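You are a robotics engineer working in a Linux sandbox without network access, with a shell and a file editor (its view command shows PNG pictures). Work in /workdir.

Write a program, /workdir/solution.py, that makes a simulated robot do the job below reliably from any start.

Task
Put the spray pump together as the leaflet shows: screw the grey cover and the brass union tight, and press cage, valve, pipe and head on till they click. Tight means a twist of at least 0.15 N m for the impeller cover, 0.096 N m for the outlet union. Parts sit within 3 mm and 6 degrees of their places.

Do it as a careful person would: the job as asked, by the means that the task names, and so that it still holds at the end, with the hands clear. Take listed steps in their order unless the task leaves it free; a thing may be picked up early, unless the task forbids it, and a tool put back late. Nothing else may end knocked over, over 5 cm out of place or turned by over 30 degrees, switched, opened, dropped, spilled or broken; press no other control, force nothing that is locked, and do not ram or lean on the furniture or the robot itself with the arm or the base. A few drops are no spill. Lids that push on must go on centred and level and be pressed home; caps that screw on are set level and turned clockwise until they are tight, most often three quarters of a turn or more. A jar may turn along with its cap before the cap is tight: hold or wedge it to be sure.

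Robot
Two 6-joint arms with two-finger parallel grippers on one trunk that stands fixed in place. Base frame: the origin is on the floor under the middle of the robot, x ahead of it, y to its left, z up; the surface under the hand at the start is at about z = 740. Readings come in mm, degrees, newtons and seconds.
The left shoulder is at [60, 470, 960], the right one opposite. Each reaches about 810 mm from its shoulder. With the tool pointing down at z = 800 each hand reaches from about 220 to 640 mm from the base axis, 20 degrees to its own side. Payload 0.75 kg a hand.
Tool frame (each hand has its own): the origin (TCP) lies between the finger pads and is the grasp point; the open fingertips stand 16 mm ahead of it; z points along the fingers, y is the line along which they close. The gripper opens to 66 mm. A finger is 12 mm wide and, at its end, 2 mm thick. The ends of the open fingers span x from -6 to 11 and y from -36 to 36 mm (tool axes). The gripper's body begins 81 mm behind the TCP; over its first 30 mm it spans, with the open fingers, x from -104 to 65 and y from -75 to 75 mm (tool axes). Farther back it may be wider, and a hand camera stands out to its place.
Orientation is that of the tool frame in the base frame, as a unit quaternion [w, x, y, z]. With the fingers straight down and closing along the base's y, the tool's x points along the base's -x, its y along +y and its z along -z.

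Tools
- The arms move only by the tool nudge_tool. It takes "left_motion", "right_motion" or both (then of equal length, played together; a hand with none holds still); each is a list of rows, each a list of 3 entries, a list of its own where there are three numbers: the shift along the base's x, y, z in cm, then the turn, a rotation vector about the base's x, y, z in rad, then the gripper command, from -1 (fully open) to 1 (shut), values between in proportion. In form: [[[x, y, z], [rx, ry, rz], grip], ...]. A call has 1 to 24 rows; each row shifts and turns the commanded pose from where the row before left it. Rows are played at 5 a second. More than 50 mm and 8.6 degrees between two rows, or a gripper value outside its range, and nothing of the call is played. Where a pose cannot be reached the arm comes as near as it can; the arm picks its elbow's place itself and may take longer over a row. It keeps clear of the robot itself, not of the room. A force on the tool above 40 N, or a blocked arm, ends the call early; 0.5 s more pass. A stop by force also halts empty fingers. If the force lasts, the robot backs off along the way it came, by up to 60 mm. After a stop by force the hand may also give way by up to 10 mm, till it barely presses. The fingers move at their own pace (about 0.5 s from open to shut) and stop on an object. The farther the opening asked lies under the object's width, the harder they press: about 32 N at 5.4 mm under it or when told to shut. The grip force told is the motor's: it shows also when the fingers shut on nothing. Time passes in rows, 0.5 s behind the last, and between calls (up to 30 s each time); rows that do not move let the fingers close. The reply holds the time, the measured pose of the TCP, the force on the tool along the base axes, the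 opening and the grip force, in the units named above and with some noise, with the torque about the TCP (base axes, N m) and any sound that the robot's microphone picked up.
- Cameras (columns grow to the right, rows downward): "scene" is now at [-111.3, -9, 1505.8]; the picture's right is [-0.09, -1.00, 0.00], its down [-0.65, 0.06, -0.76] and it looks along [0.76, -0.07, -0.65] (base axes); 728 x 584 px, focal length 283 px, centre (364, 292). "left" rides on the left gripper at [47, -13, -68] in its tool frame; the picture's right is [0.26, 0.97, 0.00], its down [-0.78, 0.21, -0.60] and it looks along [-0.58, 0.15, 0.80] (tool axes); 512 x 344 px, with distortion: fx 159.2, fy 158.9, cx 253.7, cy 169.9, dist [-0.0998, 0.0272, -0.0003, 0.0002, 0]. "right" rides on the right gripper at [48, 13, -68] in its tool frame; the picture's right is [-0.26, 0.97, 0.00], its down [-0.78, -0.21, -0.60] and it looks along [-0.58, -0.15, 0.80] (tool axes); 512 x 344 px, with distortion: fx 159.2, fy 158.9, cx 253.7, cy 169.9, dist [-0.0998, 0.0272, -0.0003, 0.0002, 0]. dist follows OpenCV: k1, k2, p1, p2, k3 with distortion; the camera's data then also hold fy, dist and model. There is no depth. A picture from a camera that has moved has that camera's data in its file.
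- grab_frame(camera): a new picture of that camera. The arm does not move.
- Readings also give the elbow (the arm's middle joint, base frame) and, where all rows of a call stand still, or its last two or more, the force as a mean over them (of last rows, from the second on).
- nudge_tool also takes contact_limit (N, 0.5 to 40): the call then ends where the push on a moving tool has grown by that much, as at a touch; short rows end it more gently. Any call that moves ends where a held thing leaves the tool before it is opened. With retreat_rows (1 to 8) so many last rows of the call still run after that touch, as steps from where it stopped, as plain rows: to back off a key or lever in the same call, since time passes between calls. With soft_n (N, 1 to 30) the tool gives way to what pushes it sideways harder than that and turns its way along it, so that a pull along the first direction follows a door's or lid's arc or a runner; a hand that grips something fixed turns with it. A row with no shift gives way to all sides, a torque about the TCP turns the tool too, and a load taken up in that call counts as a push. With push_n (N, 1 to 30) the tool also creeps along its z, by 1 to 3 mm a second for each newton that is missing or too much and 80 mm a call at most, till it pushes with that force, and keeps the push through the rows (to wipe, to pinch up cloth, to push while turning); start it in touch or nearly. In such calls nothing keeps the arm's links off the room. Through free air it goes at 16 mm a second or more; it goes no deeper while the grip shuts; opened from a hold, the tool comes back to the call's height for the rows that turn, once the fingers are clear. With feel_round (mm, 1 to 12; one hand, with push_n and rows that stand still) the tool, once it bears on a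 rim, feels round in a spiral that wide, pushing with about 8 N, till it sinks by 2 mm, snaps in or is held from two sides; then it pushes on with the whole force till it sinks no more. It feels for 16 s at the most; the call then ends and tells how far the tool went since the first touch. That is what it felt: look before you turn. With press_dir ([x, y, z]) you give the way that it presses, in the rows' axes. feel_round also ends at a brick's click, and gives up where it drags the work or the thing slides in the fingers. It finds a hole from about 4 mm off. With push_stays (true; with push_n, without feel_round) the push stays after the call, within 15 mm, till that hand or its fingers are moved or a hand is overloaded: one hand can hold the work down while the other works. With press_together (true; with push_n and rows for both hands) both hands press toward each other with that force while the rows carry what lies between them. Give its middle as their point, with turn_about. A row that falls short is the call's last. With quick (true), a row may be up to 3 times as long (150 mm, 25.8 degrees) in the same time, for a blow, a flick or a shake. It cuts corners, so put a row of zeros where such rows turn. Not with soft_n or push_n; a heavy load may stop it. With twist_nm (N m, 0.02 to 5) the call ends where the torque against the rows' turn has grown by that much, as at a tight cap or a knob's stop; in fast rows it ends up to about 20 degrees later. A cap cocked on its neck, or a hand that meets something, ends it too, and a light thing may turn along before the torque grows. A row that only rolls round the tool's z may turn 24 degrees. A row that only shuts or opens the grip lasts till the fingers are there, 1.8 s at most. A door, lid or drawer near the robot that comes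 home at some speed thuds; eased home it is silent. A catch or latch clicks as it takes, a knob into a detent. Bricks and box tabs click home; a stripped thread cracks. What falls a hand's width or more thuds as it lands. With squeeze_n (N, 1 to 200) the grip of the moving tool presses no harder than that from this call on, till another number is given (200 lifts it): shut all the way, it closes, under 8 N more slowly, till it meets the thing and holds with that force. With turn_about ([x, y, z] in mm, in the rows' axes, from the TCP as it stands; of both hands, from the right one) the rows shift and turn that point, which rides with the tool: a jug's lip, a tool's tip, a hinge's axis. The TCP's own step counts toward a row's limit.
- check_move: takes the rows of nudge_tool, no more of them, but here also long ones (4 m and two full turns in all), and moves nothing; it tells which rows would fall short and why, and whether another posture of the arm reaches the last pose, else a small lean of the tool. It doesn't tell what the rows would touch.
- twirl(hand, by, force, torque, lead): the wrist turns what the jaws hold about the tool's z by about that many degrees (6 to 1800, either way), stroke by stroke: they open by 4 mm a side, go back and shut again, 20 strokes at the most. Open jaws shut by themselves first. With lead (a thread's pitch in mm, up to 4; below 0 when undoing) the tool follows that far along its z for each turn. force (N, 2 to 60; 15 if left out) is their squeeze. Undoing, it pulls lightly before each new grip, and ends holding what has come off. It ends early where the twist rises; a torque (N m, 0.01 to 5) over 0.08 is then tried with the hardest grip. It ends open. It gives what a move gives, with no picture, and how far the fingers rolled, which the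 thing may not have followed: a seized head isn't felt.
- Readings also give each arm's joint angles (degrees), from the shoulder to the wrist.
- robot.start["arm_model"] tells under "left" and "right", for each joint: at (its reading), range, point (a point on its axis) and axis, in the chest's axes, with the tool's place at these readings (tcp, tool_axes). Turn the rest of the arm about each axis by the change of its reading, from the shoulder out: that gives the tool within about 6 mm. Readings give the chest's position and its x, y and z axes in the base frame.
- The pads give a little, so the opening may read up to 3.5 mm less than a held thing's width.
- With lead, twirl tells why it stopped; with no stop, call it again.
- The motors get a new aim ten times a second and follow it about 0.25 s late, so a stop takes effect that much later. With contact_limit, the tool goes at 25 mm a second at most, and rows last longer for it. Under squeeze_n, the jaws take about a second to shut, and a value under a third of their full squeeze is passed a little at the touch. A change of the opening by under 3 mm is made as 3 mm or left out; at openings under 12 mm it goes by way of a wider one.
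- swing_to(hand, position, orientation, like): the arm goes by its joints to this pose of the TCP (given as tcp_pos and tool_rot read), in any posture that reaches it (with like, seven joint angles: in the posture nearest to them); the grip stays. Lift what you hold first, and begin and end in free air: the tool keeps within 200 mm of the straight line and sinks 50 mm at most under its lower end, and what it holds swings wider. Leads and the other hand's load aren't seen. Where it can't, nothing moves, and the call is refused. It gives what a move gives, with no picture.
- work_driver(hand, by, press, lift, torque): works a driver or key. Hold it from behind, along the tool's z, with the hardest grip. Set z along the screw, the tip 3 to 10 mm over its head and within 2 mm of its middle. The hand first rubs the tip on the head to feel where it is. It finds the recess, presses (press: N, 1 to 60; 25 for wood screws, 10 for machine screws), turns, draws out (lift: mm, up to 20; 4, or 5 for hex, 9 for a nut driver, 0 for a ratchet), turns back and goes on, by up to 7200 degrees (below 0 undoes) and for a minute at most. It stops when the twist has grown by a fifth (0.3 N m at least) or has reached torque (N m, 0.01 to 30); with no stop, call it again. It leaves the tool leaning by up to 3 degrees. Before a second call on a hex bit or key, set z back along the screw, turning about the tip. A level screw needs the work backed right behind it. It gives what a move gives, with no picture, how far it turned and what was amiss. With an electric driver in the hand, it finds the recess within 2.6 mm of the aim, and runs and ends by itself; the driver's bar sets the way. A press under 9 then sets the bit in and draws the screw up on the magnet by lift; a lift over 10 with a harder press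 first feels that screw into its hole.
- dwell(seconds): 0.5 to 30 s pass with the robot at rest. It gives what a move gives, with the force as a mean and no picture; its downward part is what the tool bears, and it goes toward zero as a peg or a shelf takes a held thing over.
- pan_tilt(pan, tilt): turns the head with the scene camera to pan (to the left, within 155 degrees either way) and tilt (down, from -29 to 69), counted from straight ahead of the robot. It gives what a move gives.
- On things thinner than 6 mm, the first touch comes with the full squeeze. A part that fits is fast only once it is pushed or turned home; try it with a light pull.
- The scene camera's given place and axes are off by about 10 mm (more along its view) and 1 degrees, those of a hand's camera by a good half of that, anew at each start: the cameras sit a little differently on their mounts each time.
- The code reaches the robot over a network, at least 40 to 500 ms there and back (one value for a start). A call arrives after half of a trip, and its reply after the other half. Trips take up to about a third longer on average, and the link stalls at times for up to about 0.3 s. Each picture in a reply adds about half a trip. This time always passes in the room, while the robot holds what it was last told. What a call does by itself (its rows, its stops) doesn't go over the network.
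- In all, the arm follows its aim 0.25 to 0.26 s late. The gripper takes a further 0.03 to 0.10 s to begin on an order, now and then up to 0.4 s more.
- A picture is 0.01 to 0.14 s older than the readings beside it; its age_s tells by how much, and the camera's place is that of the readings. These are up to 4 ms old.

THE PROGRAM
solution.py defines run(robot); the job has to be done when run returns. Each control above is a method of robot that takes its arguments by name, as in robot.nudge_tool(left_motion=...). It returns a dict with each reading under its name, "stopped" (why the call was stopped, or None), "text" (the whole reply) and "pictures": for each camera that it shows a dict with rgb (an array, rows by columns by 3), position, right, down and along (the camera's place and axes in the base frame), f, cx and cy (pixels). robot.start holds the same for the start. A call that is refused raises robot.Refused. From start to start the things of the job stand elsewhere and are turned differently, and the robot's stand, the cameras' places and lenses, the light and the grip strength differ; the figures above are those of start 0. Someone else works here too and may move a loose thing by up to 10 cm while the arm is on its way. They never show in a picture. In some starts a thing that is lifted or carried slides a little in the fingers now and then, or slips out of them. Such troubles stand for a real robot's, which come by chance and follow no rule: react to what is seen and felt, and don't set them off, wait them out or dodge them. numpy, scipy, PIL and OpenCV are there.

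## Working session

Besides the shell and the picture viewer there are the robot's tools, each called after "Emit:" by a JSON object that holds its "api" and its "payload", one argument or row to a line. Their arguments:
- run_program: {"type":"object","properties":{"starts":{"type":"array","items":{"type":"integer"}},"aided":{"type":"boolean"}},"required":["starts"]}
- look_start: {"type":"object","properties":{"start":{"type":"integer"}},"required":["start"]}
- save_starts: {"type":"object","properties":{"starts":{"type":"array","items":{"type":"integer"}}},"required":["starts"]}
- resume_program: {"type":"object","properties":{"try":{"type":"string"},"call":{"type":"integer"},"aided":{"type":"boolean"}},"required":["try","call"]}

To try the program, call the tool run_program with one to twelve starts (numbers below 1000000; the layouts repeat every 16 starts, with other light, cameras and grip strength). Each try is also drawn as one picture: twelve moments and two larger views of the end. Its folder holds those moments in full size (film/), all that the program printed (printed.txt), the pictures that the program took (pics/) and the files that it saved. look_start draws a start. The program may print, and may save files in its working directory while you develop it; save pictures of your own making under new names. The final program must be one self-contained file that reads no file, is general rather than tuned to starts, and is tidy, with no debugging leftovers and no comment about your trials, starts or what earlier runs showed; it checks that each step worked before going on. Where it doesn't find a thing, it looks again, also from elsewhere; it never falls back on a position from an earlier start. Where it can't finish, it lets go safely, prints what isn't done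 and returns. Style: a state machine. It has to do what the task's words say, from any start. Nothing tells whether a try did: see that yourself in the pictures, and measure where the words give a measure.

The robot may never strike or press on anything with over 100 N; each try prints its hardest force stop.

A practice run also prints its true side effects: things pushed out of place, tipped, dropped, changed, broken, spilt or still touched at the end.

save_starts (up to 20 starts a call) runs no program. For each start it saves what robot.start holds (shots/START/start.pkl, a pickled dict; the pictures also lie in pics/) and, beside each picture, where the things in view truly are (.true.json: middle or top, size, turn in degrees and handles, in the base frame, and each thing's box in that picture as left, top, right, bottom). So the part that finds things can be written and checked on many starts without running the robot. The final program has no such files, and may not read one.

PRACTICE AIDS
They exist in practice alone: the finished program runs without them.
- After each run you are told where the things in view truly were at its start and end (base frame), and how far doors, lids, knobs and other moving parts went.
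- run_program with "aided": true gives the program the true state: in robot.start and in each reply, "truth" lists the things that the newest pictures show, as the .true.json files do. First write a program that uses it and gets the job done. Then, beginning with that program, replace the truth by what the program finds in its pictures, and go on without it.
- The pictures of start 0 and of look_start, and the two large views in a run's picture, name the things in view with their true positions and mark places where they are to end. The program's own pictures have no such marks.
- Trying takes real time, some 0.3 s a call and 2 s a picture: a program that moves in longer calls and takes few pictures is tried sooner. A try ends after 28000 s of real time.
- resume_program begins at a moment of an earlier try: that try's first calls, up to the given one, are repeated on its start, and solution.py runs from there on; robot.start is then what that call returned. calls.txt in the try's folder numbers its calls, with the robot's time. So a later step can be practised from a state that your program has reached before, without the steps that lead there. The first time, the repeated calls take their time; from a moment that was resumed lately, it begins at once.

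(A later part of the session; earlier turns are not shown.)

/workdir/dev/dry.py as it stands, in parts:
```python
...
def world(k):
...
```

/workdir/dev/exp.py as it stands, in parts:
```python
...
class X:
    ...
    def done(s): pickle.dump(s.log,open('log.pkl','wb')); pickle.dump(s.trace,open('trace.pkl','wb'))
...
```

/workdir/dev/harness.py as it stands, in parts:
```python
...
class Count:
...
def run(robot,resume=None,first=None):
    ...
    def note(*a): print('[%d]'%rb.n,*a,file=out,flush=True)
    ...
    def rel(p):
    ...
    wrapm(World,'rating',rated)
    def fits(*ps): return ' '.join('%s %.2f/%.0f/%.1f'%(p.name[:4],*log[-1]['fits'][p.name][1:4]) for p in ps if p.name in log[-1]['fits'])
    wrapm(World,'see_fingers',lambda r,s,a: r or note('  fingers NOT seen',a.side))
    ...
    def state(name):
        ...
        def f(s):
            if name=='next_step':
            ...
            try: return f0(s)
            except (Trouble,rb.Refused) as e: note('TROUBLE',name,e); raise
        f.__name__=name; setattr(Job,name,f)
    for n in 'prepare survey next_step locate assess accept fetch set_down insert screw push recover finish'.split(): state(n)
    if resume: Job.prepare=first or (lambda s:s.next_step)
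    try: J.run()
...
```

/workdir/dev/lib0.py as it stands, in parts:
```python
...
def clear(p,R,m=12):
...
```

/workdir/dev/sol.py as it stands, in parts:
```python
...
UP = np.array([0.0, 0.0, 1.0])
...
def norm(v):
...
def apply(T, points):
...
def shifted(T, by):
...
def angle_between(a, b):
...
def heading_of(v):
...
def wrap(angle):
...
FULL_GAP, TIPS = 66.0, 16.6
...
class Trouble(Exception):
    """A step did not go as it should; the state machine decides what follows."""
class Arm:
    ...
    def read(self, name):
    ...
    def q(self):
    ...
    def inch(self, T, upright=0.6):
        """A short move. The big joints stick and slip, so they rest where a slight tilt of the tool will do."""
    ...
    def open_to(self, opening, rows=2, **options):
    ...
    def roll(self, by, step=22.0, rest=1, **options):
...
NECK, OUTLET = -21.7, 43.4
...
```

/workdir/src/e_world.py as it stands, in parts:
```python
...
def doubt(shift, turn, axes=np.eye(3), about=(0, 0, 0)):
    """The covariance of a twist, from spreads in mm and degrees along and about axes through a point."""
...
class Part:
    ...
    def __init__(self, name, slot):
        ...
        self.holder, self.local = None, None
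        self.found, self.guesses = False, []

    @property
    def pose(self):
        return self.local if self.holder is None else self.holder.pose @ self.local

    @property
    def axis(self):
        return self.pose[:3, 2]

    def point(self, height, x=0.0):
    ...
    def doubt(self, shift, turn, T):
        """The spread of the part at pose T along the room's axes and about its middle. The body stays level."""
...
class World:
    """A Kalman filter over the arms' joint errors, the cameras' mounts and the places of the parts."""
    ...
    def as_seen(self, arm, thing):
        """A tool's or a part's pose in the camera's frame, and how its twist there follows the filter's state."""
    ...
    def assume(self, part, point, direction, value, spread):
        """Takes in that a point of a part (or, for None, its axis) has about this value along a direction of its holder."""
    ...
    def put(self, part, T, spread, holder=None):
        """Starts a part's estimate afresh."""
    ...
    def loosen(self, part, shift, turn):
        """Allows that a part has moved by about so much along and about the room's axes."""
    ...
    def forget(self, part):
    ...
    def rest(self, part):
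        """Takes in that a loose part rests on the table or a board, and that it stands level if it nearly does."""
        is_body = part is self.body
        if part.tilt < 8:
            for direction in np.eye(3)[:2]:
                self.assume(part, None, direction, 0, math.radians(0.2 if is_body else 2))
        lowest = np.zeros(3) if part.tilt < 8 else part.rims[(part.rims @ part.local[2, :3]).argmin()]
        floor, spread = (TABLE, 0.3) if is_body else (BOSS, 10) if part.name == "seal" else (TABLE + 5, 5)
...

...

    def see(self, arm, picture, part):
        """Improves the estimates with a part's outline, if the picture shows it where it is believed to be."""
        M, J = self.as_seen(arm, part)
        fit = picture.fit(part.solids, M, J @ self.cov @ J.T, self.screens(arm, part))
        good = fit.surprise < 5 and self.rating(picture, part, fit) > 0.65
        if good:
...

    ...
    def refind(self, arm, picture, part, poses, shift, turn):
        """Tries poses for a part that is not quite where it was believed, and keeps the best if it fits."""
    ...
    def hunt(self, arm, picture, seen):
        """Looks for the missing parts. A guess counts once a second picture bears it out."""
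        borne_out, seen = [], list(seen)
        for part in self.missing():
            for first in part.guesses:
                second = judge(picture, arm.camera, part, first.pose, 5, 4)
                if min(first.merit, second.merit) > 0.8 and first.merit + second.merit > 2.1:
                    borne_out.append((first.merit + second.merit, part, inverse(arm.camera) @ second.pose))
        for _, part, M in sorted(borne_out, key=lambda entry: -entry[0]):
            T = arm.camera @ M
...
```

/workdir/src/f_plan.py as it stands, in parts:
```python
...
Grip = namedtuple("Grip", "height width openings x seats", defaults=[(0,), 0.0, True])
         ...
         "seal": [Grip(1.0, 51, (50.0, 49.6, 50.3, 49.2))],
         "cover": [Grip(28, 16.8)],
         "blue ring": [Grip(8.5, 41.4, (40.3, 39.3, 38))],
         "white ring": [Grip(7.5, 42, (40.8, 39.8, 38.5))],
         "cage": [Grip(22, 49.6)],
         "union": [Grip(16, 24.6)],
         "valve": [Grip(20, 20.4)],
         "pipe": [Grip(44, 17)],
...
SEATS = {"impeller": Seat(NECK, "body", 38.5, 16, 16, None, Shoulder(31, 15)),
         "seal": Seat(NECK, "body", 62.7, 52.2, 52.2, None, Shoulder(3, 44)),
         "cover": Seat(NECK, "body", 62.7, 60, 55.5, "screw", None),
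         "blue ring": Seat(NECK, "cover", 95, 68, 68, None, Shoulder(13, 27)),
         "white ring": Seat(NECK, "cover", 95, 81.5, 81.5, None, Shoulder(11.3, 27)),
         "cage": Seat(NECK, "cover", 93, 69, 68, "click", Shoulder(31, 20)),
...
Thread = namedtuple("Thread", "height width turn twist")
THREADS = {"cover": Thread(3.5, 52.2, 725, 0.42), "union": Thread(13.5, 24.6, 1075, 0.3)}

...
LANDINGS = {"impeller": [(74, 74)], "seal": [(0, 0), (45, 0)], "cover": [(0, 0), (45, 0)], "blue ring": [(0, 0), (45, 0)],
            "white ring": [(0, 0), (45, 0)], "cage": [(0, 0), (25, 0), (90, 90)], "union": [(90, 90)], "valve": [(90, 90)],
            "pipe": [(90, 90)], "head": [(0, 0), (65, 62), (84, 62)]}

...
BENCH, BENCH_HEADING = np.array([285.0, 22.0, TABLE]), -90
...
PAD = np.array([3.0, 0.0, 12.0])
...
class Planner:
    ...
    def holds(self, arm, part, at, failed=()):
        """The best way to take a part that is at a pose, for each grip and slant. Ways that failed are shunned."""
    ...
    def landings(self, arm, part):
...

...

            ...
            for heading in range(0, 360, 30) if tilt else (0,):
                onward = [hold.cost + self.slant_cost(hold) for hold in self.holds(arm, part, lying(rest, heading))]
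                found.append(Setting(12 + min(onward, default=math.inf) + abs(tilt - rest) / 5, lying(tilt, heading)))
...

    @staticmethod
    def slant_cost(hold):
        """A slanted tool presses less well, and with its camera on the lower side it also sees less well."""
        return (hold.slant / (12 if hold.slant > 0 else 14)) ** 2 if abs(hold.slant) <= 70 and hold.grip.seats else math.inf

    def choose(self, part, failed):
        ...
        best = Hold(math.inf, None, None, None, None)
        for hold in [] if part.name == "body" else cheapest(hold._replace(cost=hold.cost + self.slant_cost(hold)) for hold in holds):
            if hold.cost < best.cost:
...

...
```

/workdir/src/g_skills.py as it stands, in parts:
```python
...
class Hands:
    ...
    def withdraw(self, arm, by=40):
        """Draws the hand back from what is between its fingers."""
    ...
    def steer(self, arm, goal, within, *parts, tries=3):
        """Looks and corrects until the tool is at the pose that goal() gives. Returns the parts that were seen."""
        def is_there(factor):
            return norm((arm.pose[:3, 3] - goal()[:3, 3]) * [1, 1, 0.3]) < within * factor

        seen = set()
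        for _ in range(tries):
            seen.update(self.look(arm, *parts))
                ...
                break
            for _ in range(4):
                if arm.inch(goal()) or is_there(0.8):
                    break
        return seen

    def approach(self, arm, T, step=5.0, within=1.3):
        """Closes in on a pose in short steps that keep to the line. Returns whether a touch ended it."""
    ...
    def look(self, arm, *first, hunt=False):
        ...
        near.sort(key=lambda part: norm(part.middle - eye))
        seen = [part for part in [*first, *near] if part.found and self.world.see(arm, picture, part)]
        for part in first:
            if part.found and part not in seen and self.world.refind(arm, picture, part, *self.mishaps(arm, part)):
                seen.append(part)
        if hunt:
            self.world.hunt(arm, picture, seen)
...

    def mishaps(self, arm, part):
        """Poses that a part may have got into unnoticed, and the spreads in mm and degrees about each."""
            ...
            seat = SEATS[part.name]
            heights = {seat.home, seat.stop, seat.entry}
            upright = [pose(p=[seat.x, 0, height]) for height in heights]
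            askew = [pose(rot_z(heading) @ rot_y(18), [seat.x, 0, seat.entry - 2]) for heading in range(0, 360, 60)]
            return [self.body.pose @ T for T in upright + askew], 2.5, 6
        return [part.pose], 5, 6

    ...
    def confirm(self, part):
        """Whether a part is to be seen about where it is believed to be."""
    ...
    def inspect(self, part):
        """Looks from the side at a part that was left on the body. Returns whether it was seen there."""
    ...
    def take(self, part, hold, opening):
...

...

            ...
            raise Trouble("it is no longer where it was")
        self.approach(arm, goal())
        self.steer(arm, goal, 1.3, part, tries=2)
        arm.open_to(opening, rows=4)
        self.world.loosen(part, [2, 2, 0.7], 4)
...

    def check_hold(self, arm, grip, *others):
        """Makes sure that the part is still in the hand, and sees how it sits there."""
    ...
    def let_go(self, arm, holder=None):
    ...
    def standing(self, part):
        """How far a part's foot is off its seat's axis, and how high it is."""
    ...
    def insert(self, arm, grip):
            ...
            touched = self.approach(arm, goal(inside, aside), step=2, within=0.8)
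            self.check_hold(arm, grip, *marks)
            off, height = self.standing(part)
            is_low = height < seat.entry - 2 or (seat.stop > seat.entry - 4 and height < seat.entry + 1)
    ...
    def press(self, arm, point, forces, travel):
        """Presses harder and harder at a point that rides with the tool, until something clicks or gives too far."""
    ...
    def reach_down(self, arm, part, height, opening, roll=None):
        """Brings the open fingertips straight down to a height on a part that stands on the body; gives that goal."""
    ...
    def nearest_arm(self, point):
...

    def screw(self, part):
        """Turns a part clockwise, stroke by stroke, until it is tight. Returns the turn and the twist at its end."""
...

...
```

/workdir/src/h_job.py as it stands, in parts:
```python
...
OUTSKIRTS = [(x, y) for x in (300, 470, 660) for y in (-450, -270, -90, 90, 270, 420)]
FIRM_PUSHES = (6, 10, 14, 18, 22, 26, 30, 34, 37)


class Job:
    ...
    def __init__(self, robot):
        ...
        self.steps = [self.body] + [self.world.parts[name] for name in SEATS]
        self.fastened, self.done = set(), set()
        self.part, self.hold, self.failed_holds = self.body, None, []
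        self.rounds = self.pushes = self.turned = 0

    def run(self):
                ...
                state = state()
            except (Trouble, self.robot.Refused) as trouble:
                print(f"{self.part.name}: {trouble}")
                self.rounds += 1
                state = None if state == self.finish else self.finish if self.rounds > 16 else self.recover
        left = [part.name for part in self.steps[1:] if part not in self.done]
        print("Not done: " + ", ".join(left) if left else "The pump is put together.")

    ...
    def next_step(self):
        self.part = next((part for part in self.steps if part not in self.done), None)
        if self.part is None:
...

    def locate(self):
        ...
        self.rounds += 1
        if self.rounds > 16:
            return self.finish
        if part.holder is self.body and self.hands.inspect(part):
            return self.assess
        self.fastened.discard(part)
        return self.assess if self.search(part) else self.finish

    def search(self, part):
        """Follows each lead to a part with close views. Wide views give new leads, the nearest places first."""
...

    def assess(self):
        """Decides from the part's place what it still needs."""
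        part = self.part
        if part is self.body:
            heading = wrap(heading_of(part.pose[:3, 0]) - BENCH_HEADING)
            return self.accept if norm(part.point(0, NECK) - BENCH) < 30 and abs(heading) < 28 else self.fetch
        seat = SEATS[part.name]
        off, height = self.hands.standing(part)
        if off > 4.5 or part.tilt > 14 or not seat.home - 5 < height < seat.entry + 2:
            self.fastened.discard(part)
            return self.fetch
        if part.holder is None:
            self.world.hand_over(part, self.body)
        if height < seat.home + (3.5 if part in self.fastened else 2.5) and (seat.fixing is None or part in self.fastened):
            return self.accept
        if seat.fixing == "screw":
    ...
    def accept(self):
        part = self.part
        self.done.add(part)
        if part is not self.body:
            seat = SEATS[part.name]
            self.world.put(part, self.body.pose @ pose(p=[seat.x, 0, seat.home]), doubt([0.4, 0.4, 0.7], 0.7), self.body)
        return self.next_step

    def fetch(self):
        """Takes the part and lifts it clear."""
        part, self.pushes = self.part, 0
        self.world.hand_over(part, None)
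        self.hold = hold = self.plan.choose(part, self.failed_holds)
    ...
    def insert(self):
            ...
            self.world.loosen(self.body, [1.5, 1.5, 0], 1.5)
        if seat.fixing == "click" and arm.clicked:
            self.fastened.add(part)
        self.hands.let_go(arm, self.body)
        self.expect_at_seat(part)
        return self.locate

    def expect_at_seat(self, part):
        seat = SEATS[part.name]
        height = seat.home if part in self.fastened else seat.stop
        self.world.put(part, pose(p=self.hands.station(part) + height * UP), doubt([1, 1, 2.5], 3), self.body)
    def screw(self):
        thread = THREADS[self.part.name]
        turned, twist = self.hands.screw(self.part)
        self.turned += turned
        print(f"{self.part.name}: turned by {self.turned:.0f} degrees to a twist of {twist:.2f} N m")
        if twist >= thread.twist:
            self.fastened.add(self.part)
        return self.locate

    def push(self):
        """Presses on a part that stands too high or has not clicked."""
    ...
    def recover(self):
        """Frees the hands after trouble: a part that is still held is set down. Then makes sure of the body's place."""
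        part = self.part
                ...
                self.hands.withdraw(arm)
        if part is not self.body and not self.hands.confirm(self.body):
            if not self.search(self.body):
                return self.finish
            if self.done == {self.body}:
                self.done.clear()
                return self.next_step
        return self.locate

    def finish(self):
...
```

```bash
cd /workdir && python3 - <<'E'
def sub(p,*pairs):
    s=open(p).read()
    for a,b in pairs:
        assert s.count(a)==1,(p,a,s.count(a)); s=s.replace(a,b)
    open(p,'w').write(s)
sub('src/e_world.py',
('''        self.found, self.guesses = False, []

    @property
    def pose''','''        self.found, self.guesses = False, []
        self.fastened = self.done = False

    @property
    def rides(self):
        """Whether the part has become one with the body."""
        return self.done and self.holder is not None

    @property
    def pose'''),
('''    def see(self, arm, picture, part):
        """Improves the estimates with a part's outline, if the picture shows it where it is believed to be."""
        M, J = self.as_seen(arm, part)
        fit = picture.fit(part.solids, M, J @ self.cov @ J.T, self.screens(arm, part))
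''','''    def see(self, arm, picture, part, doubted=False):
        """Improves the estimates with a part's outline, if the picture shows it where it is believed to be.

        A doubted part is taken to have shifted if it fits clearly better a little way off.
        """
        M, J = self.as_seen(arm, part)
        spread, screens = J @ self.cov @ J.T, self.screens(arm, part)
        fit = picture.fit(part.solids, M, spread, screens)
        if doubted and fit.agreement < 0.8:
            slip = part.doubt([3, 3, 0.3] if part is self.body and part.holder is None else 2.5, 6, part.pose)
            wider = picture.fit(part.solids, M, spread + slip, screens)
            if wider.agreement > max(0.62, fit.agreement + 0.16) and wider.size > max(20, 0.8 * fit.size):
                self.cov[part.slot, part.slot] += slip
                fit = wider
'''),
('''        """Takes in that a loose part rests on the table or a board, and that it stands level if it nearly does."""
        is_body = part is self.body
        if part.tilt < 8:
            for direction in np.eye(3)[:2]:
                self.assume(part, None, direction, 0, math.radians(0.2 if is_body else 2))
''','''        """Takes in that a loose part rests on the table or a board, and that it stands or lies level if it nearly does."""
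        is_body = part is self.body
        if part.tilt < 8:
            for direction in np.eye(3)[:2]:
                self.assume(part, None, direction, 0, math.radians(0.2 if is_body else 2))
        elif abs(part.tilt - 90) < 8 and 90 in part.rests:
            self.assume(part, None, UP, 0, math.radians(4))
'''))
sub('src/f_plan.py',
('(40.3, 39.3, 38)','(39.6, 38.6, 37.5)'),('(40.8, 39.8, 38.5)','(40.3, 39.3, 38)'),
('"valve": [Grip(20, 20.4)]','"valve": [Grip(20, 21.2)]'),('Grip(28, 16.8)','Grip(28, 17.4)'),('Grip(16, 24.6)','Grip(16, 25)'),
('Thread(13.5, 24.6,','Thread(13.5, 25,'),
('''"union": [(90, 90)], "valve": [(90, 90)],
            "pipe": [(90, 90)],''','''"union": [(90, 90)],
            "valve": [(0, 0), (12, 0), (90, 90)], "pipe": [(90, 90)],'''),
('hold.cost + self.slant_cost(hold) for hold in self.holds(arm, part, lying','hold.cost + self.slant_cost(part, hold) for hold in self.holds(arm, part, lying'),
('''    def slant_cost(hold):
        """A slanted tool presses less well, and with its camera on the lower side it also sees less well."""
        return (hold.slant / (12 if hold.slant > 0 else 14)) ** 2 if abs(hold.slant) <= 70 and hold.grip.seats else math.inf
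''','''    def slant_cost(part, hold):
        """A slanted tool sees the seat less well, and presses less well."""
        if abs(hold.slant) > 70 or not hold.grip.seats:
            return math.inf
        presses = SEATS[part.name].fixing == "click"
        return (hold.slant / (12 if hold.slant > 0 else 14)) ** 2 + presses * max(0, abs(hold.slant) - 30) * 0.7
'''),
('hold.cost + self.slant_cost(hold)) for hold in holds):','hold.cost + self.slant_cost(part, hold)) for hold in holds):'))
sub('src/g_skills.py',
('''        def is_there(factor):
            return norm((arm.pose[:3, 3] - goal()[:3, 3]) * [1, 1, 0.3]) < within * factor

        seen = set()
''','''        seen, floor = set(), -math.inf

        def aim():
            return shifted(goal(), max(0, floor - goal()[2, 3]) * UP)

        def is_there(factor):
            return norm((arm.pose[:3, 3] - aim()[:3, 3]) * [1, 1, 0.3]) < within * factor

'''),
('''            for _ in range(4):
                if arm.inch(goal()) or is_there(0.8):
''','''            for _ in range(4):
                if arm.push > 6:
                    arm.press(0, apply(arm.pose, PAD))
                    floor = arm.pose[2, 3] + 1
                if arm.inch(aim()) or is_there(0.8):
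'''),
('''        seen = [part for part in [*first, *near] if part.found and self.world.see(arm, picture, part)]
        for part in first:
            if part.found and part not in seen and self.world.refind(arm, picture, part, *self.mishaps(arm, part)):
                seen.append(part)
''','''        seen = []
        for part in [*first, *near]:
            doubted = part in first and not part.rides
            if part.found and (self.world.see(arm, picture, part, doubted)
                               or doubted and self.world.refind(arm, picture, part, *self.mishaps(arm, part))):
                seen.append(part)
'''),
('''            heights = {seat.home, seat.stop, seat.entry}
            upright = [pose(p=[seat.x, 0, height]) for height in heights]
''','''            upright = [pose(p=[seat.x, 0, height]) for height in {seat.home, seat.stop, seat.entry}]
'''),
('for T in upright + askew], 2.5, 6','for T in upright + askew * (not part.fastened)], 2.5, 6'),
('''        self.approach(arm, goal())
        self.steer(arm, goal, 1.3, part, tries=2)
''','''        if self.approach(arm, goal()) and norm(arm.pose[:3, 3] - goal()[:3, 3]) > 9:
            raise Trouble("something is in the fingers' way")
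        self.steer(arm, goal, 1.3, part, tries=2)
        if arm.push > 6:
            arm.press(2, apply(arm.pose, PAD))
'''),
('''            self.check_hold(arm, grip, *marks)
            off,''','''            self.world.loosen(self.body, [0.5, 0.5, 0], 0.5)
            self.check_hold(arm, grip, *marks)
            off,'''))
s=open('src/g_skills.py').read(); a=s.index('    def screw(self, part):')
s=s[:a]+'''    def screw(self, part, limit):
        """Turns a part in strokes: clockwise until it is tight, or back for a limit below 0. Returns the turn and the twist."""
        thread, seat, arm = THREADS[part.name], SEATS[part.name], self.nearest_arm(part.middle)
        opening, wound = min(thread.width * 1.2 + 4, FULL_GAP), -math.copysign(160, limit)
        goal = self.reach_down(arm, part, thread.height, opening, roll=wound)
        turned = twist = 0.0
        for _ in range(12):
            arm.roll(wound - arm.q[5])
            self.steer(arm, goal, 1.0, self.body, part)
            arm.open_to(0)
            if abs(arm.gap - thread.width) > 4:
                arm.open_to(opening)
                raise Trouble("the fingers do not close on it")
            arm.press(10, part.middle)
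            start = arm.q[5]
            if limit < 0:
                arm.roll(max(-300, limit - turned), 12)
            elif arm.roll(300, 12, twist_nm=0.16):
                twist = self.tighten(arm, part, thread.twist)
            stroke = arm.q[5] - start
            turned += stroke
            arm.press(0, part.middle)
            arm.open_to(opening)
            height = np.clip(part.local[2, 3] - stroke / thread.turn * (seat.stop - seat.home), seat.home, seat.stop)
            part.local = shifted(part.local, (height - part.local[2, 3]) * UP)
            self.world.loosen(part, [0.3, 0.3, 1], 1)
            self.world.loosen(self.body, [2, 2, 0], 2.5)
            if twist >= thread.twist or abs(turned) > abs(limit) - 20:
                break
        self.withdraw(arm)
        return turned, twist

    def tighten(self, arm, part, wanted):
        """Turns on slowly while the body is pressed to the table, and returns the twist that was reached."""
        arm.press(20, part.middle)
        twists = [0.0]
        while min(twists[-2:]) < wanted and max(twists) < wanted + 0.08 and len(twists) < 14 and arm.q_read[5] < 168:
            arm.roll(0.7 + (twists[-1] < wanted) * (2 * (wanted - twists[-1]) + 0.2 * len(twists)), 2)
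            twists.append(arm.read("moment")[2])
        return max(twists)
'''
open('src/g_skills.py','w').write(s)

sub('src/h_job.py',
('''FIRM_PUSHES = (6, 10, 14, 18, 22, 26, 30, 34, 37)
''','''FIRM_PUSHES = (6, 10, 14, 18, 22, 26, 30, 34, 37)
MOST_ROUNDS, MOST_SECONDS = 16, 7000
'''),
('''        self.fastened, self.done = set(), set()
''',''),
('''            except (Trouble, self.robot.Refused) as trouble:
                print(f"{self.part.name}: {trouble}")
                self.rounds += 1
                state = None if state == self.finish else self.finish if self.rounds > 16 else self.recover
        left = [part.name for part in self.steps[1:] if part not in self.done]
''','''            except (Trouble, self.robot.Refused, ValueError, cv2.error) as trouble:
                print(f"{self.part.name}: {trouble}")
                self.rounds += 1
                state = None if state == self.finish else self.finish if self.rounds > MOST_ROUNDS + 3 else self.recover
        left = [part.name for part in self.steps[1:] if not part.done]
'''),
('if part not in self.done), None)','if not part.done), None)'),
('''        if self.rounds > 16:
            return self.finish
        if part.holder is self.body and self.hands.inspect(part):
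            return self.assess
        self.fastened.discard(part)
        return self.assess if self.search(part) else self.finish
''','''        if self.rounds > MOST_ROUNDS or self.world.arms[0].readings["time"] > MOST_SECONDS:
            return self.finish
        if part.holder is self.body:
            self.expect_at_seat(part)
            if self.hands.inspect(part):
                return self.assess
            self.world.forget(part)
            raise Trouble("it is not to be seen at its seat")
        if self.search(part):
            return self.assess
        if part is self.body or self.hands.standing(part)[0] > 40:
            return self.finish
        self.expect_at_seat(part)
        return self.accept if part.fastened else self.locate
'''),
('''        if off > 4.5 or part.tilt > 14 or not seat.home - 5 < height < seat.entry + 2:
            self.fastened.discard(part)
            return self.fetch
''','''        if off > (9 if part.fastened else 4.5) or part.tilt > 14 or not seat.home - 6 < height < seat.entry + 2:
            part.fastened = False
            return self.fetch
'''),
('''        if height < seat.home + (3.5 if part in self.fastened else 2.5) and (seat.fixing is None or part in self.fastened):
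''','''        if (part.fastened and height < seat.home + 6) or (seat.fixing is None and height < seat.home + 2.5):
'''),
('''        self.done.add(part)
        if part is not self.body:
            seat = SEATS[part.name]
            self.world.put(part, self.body.pose @ pose(p=[seat.x, 0, seat.home]), doubt([0.4, 0.4, 0.7], 0.7), self.body)
''','''        part.done = True
        if part is not self.body:
            seat = SEATS[part.name]
            spread = doubt([0.5, 0.5, 0.7], 1.0 if seat.fixing == "click" else 0.4)
            self.world.put(part, self.body.pose @ pose(p=[seat.x, 0, seat.home]), spread, self.body)
'''),
('part, self.pushes = self.part, 0\n','part, self.pushes, self.turned = self.part, 0, 0\n'),
('''        if seat.fixing == "click" and arm.clicked:
            self.fastened.add(part)
        self.hands.let_go(arm, self.body)
        self.expect_at_seat(part)
''','''        part.fastened = seat.fixing == "click" and arm.clicked
        self.hands.let_go(arm, self.body)
'''),
('seat.home if part in self.fastened else','seat.home if part.fastened else'),
('''        thread = THREADS[self.part.name]
        turned, twist = self.hands.screw(self.part)
        self.turned += turned
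        print(f"{self.part.name}: turned by {self.turned:.0f} degrees to a twist of {twist:.2f} N m")
        if twist >= thread.twist:
            self.fastened.add(self.part)
        return self.locate
''','''        """Screws the part down. It is tight if the twist comes at the thread's end; sooner, it is cocked."""
        part, thread = self.part, THREADS[self.part.name]
        turned, twist = self.hands.screw(part, max(300, thread.turn + 600 - self.turned))
        self.turned += turned
        print(f"{part.name}: turned by {self.turned:.0f} degrees to a twist of {twist:.2f} N m")
        part.fastened = twist >= thread.twist and self.turned > thread.turn / 2
        return self.locate if part.fastened else self.unscrew

    def unscrew(self):
        self.hands.screw(self.part, -min(self.turned, THREADS[self.part.name].turn) - 120)
        return self.fetch
'''),
('''            self.fastened.add(self.part)
        return self.locate

    def recover''','''            self.part.fastened = True
        return self.locate

    def recover'''),
('''        if part is not self.body and not self.hands.confirm(self.body):
            if not self.search(self.body):
                return self.finish
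            if self.done == {self.body}:
                self.done.clear()
                return self.next_step
        return self.locate
''','''        return self.locate if part is self.body else self.check_base

    def check_base(self):
        """Makes sure of the body's place, and that the part on which the next one goes is still there."""
        if not self.hands.confirm(self.body) and not self.search(self.body):
            return self.finish
        leader = self.world.parts[SEATS[self.part.name].on]
        if self.part is self.steps[1] and not self.is_at_bench():
            self.body.done = False
        elif leader.name in ("valve", "pipe") and not self.hands.inspect(leader):
            leader.done = False
        return self.locate if leader.done else self.next_step
'''),
(''' Then makes sure of the body's place."""''','"""'),
('''            heading = wrap(heading_of(part.pose[:3, 0]) - BENCH_HEADING)
            return self.accept if norm(part.point(0, NECK) - BENCH) < 30 and abs(heading) < 28 else self.fetch
''','''            return self.accept if self.is_at_bench() else self.fetch
'''),
('''    def assess(self):
''','''    def is_at_bench(self):
        return norm(self.body.point(0, NECK) - BENCH) < 30 and abs(wrap(heading_of(self.body.pose[:3, 0]) - BENCH_HEADING)) < 28

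    def assess(self):
'''),
('if part is self.body or self.hands.standing(part)[0] > 40:','if part is self.body or part.local is None or self.hands.standing(part)[0] > 40:'))
sub('dev/harness.py',("set_down insert screw push recover finish'","set_down insert screw unscrew push recover check_base finish'"),
("except (Trouble,rb.Refused) as e: note('TROUBLE',name,e); raise","except (Trouble,rb.Refused) as e: note('TROUBLE',name,e); raise\n            except Exception: note('TROUBLE BUG',traceback.format_exc()); raise"),
("    def fits(*ps)","""    see0=World.see
    def see(s,arm,pic,p,*a):
        T=p.local.copy(); r=see0(s,arm,pic,p,*a); d=norm(apply(T,UP*p.height/2)-apply(p.local,UP*p.height/2)); t=angle_between(T[:3,2],p.local[:3,2])
        if a and a[0] and (d>3 or t>5): note('  jump',p.name,'%.1f/%.0f'%(d,t),rel(p),fits(p))
        return r
    World.see=see
    def fits(*ps)"""))
E
python3 dev/build.py && cat dev/dry.py | head -40 && cd dev && OMP_NUM_THREADS=1 timeout 550 python3 dry.py "range(0,16,2)" | cut -c1-250
```

```text
from lay import *
import pickle,time
class Fake:
    def __init__(s,k): s.start=pickle.load(open('/workdir/shots/%d/start.pkl'%k,'rb'))
def world(k):
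    W=World(Fake(k)); 
    for n,t in truth(k).items():
        if n in NAMES: W.put(W.parts[NAMES[n]],tpose(t),np.eye(6))
    return W
if __name__=='__main__':
  for k in eval(sys.argv[1]):
    W=world(k); P=Planner(W); out=[]; t0=time.time()
    for n in ['body',*SEATS]:
        p=W.parts[n]; s=n[:4]
        for it in range(3):
            try: h=P.choose(p,[])
            except Trouble: s+=' NOWAY'; break
            s+=' %s%d/%.0f'%(h.arm.side[0].upper(),h.slant,h.cost)
            if h.direct: break
            W.hand_over(p,None); a=h.arm; loc=inverse(h.tool)@p.pose; q0=p.local; p.holder,p.local=a,loc; land=P.laying(a,p,h.grip.width)@loc; p.holder=None
            tilt=angle_between(land[:3,2],UP); p.local=land
            if n=='body':
                off=wrap(heading_of(land[:3,0])+90); s+='>%d'%off
                if abs(off)<=20.1: break
            else:
                s+='>t%.0f,h%.0f'%(tilt,heading_of(land[:3,2]))
                rest=dict(LANDINGS[n])[round(tilt)]; R=rot_z(heading_of(land[:3,2]))@rot_y(rest); p.local=pose(R,[*land[:2,3],740-(p.rims@R[2]).min()])
        if n!='body': W.put(p,W.body.pose@pose(p=[SEATS[n].x,0,SEATS[n].home]),np.eye(6),W.body)
        out.append(s)
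    print(k,'%.0fs'%(time.time()-t0),' | '.join(out),flush=True)
0 11s body R20/11>0 | impe L20/9 | seal L0/4 | cove L0/0 | blue L-30/11 | whit L20/4 | cage L10/3 | unio R80/27>t90,h90 R-50/16 | valv R100/40>t90,h120 R60/17>t12,h90 R0/0 | pipe R20/3 | head R10/1
2 7s body R10/6>0 | impe R-40/19 | seal L0/4 | cove L0/0 | blue L20/4 | whit L0/1 | cage L10/1 | unio R-40/15 | valv R70/21>t12,h-60 R0/0 | pipe R10/3 | head R10/1
4 7s body R-20/14>0 | impe L10/4 | seal L0/4 | cove L0/0 | blue L-30/9 | whit L10/3 | cage L20/4 | unio R100/28>t90,h-30 R-50/16 | valv R-50/18>t12,h-120 R0/0 | pipe R20/3 | head R10/2
6 8s body R20/8>0 | impe L10/4 | seal L0/4 | cove L0/0 | blue L-30/9 | whit L-30/9 | cage L10/1 | unio R-50/28 | valv R50/17>t0,h145 R0/0 | pipe R20/3 | head R-130/40>t84,h120 R-20/5
8 6s body L40/27>0 | impe L10/4 | seal L0/4 | cove L0/0 | blue L-30/13 | whit L20/7 | cage L20/3 | unio R90/27>t90,h90 R-50/16 | valv R-50/17>t12,h-120 R0/0 | pipe R20/3 | head R0/0
10 6s body R20/9>0 | impe L10/6 | seal L0/4 | cove L0/0 | blue L-30/8 | whit L20/4 | cage L10/1 | unio R90/28>t90,h90 R-50/16 | valv R50/18>t0,h82 R0/0 | pipe R20/3 | head R10/1
12 5s body R20/11>0 | impe L20/7 | seal L0/4 | cove L0/0 | blue L-30/8 | whit L20/7 | cage L10/1 | unio R-50/17 | valv R50/17>t0,h24 R0/0 | pipe R20/3 | head R0/0
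14 5s body R-20/40>20 | impe L20/8 | seal L0/4 | cove L0/0 | blue L-40/20 | whit L20/4 | cage L20/3 | unio R-50/24 | valv R70/30>t12,h-60 R0/0 | pipe R10/2 | head R10/1
```

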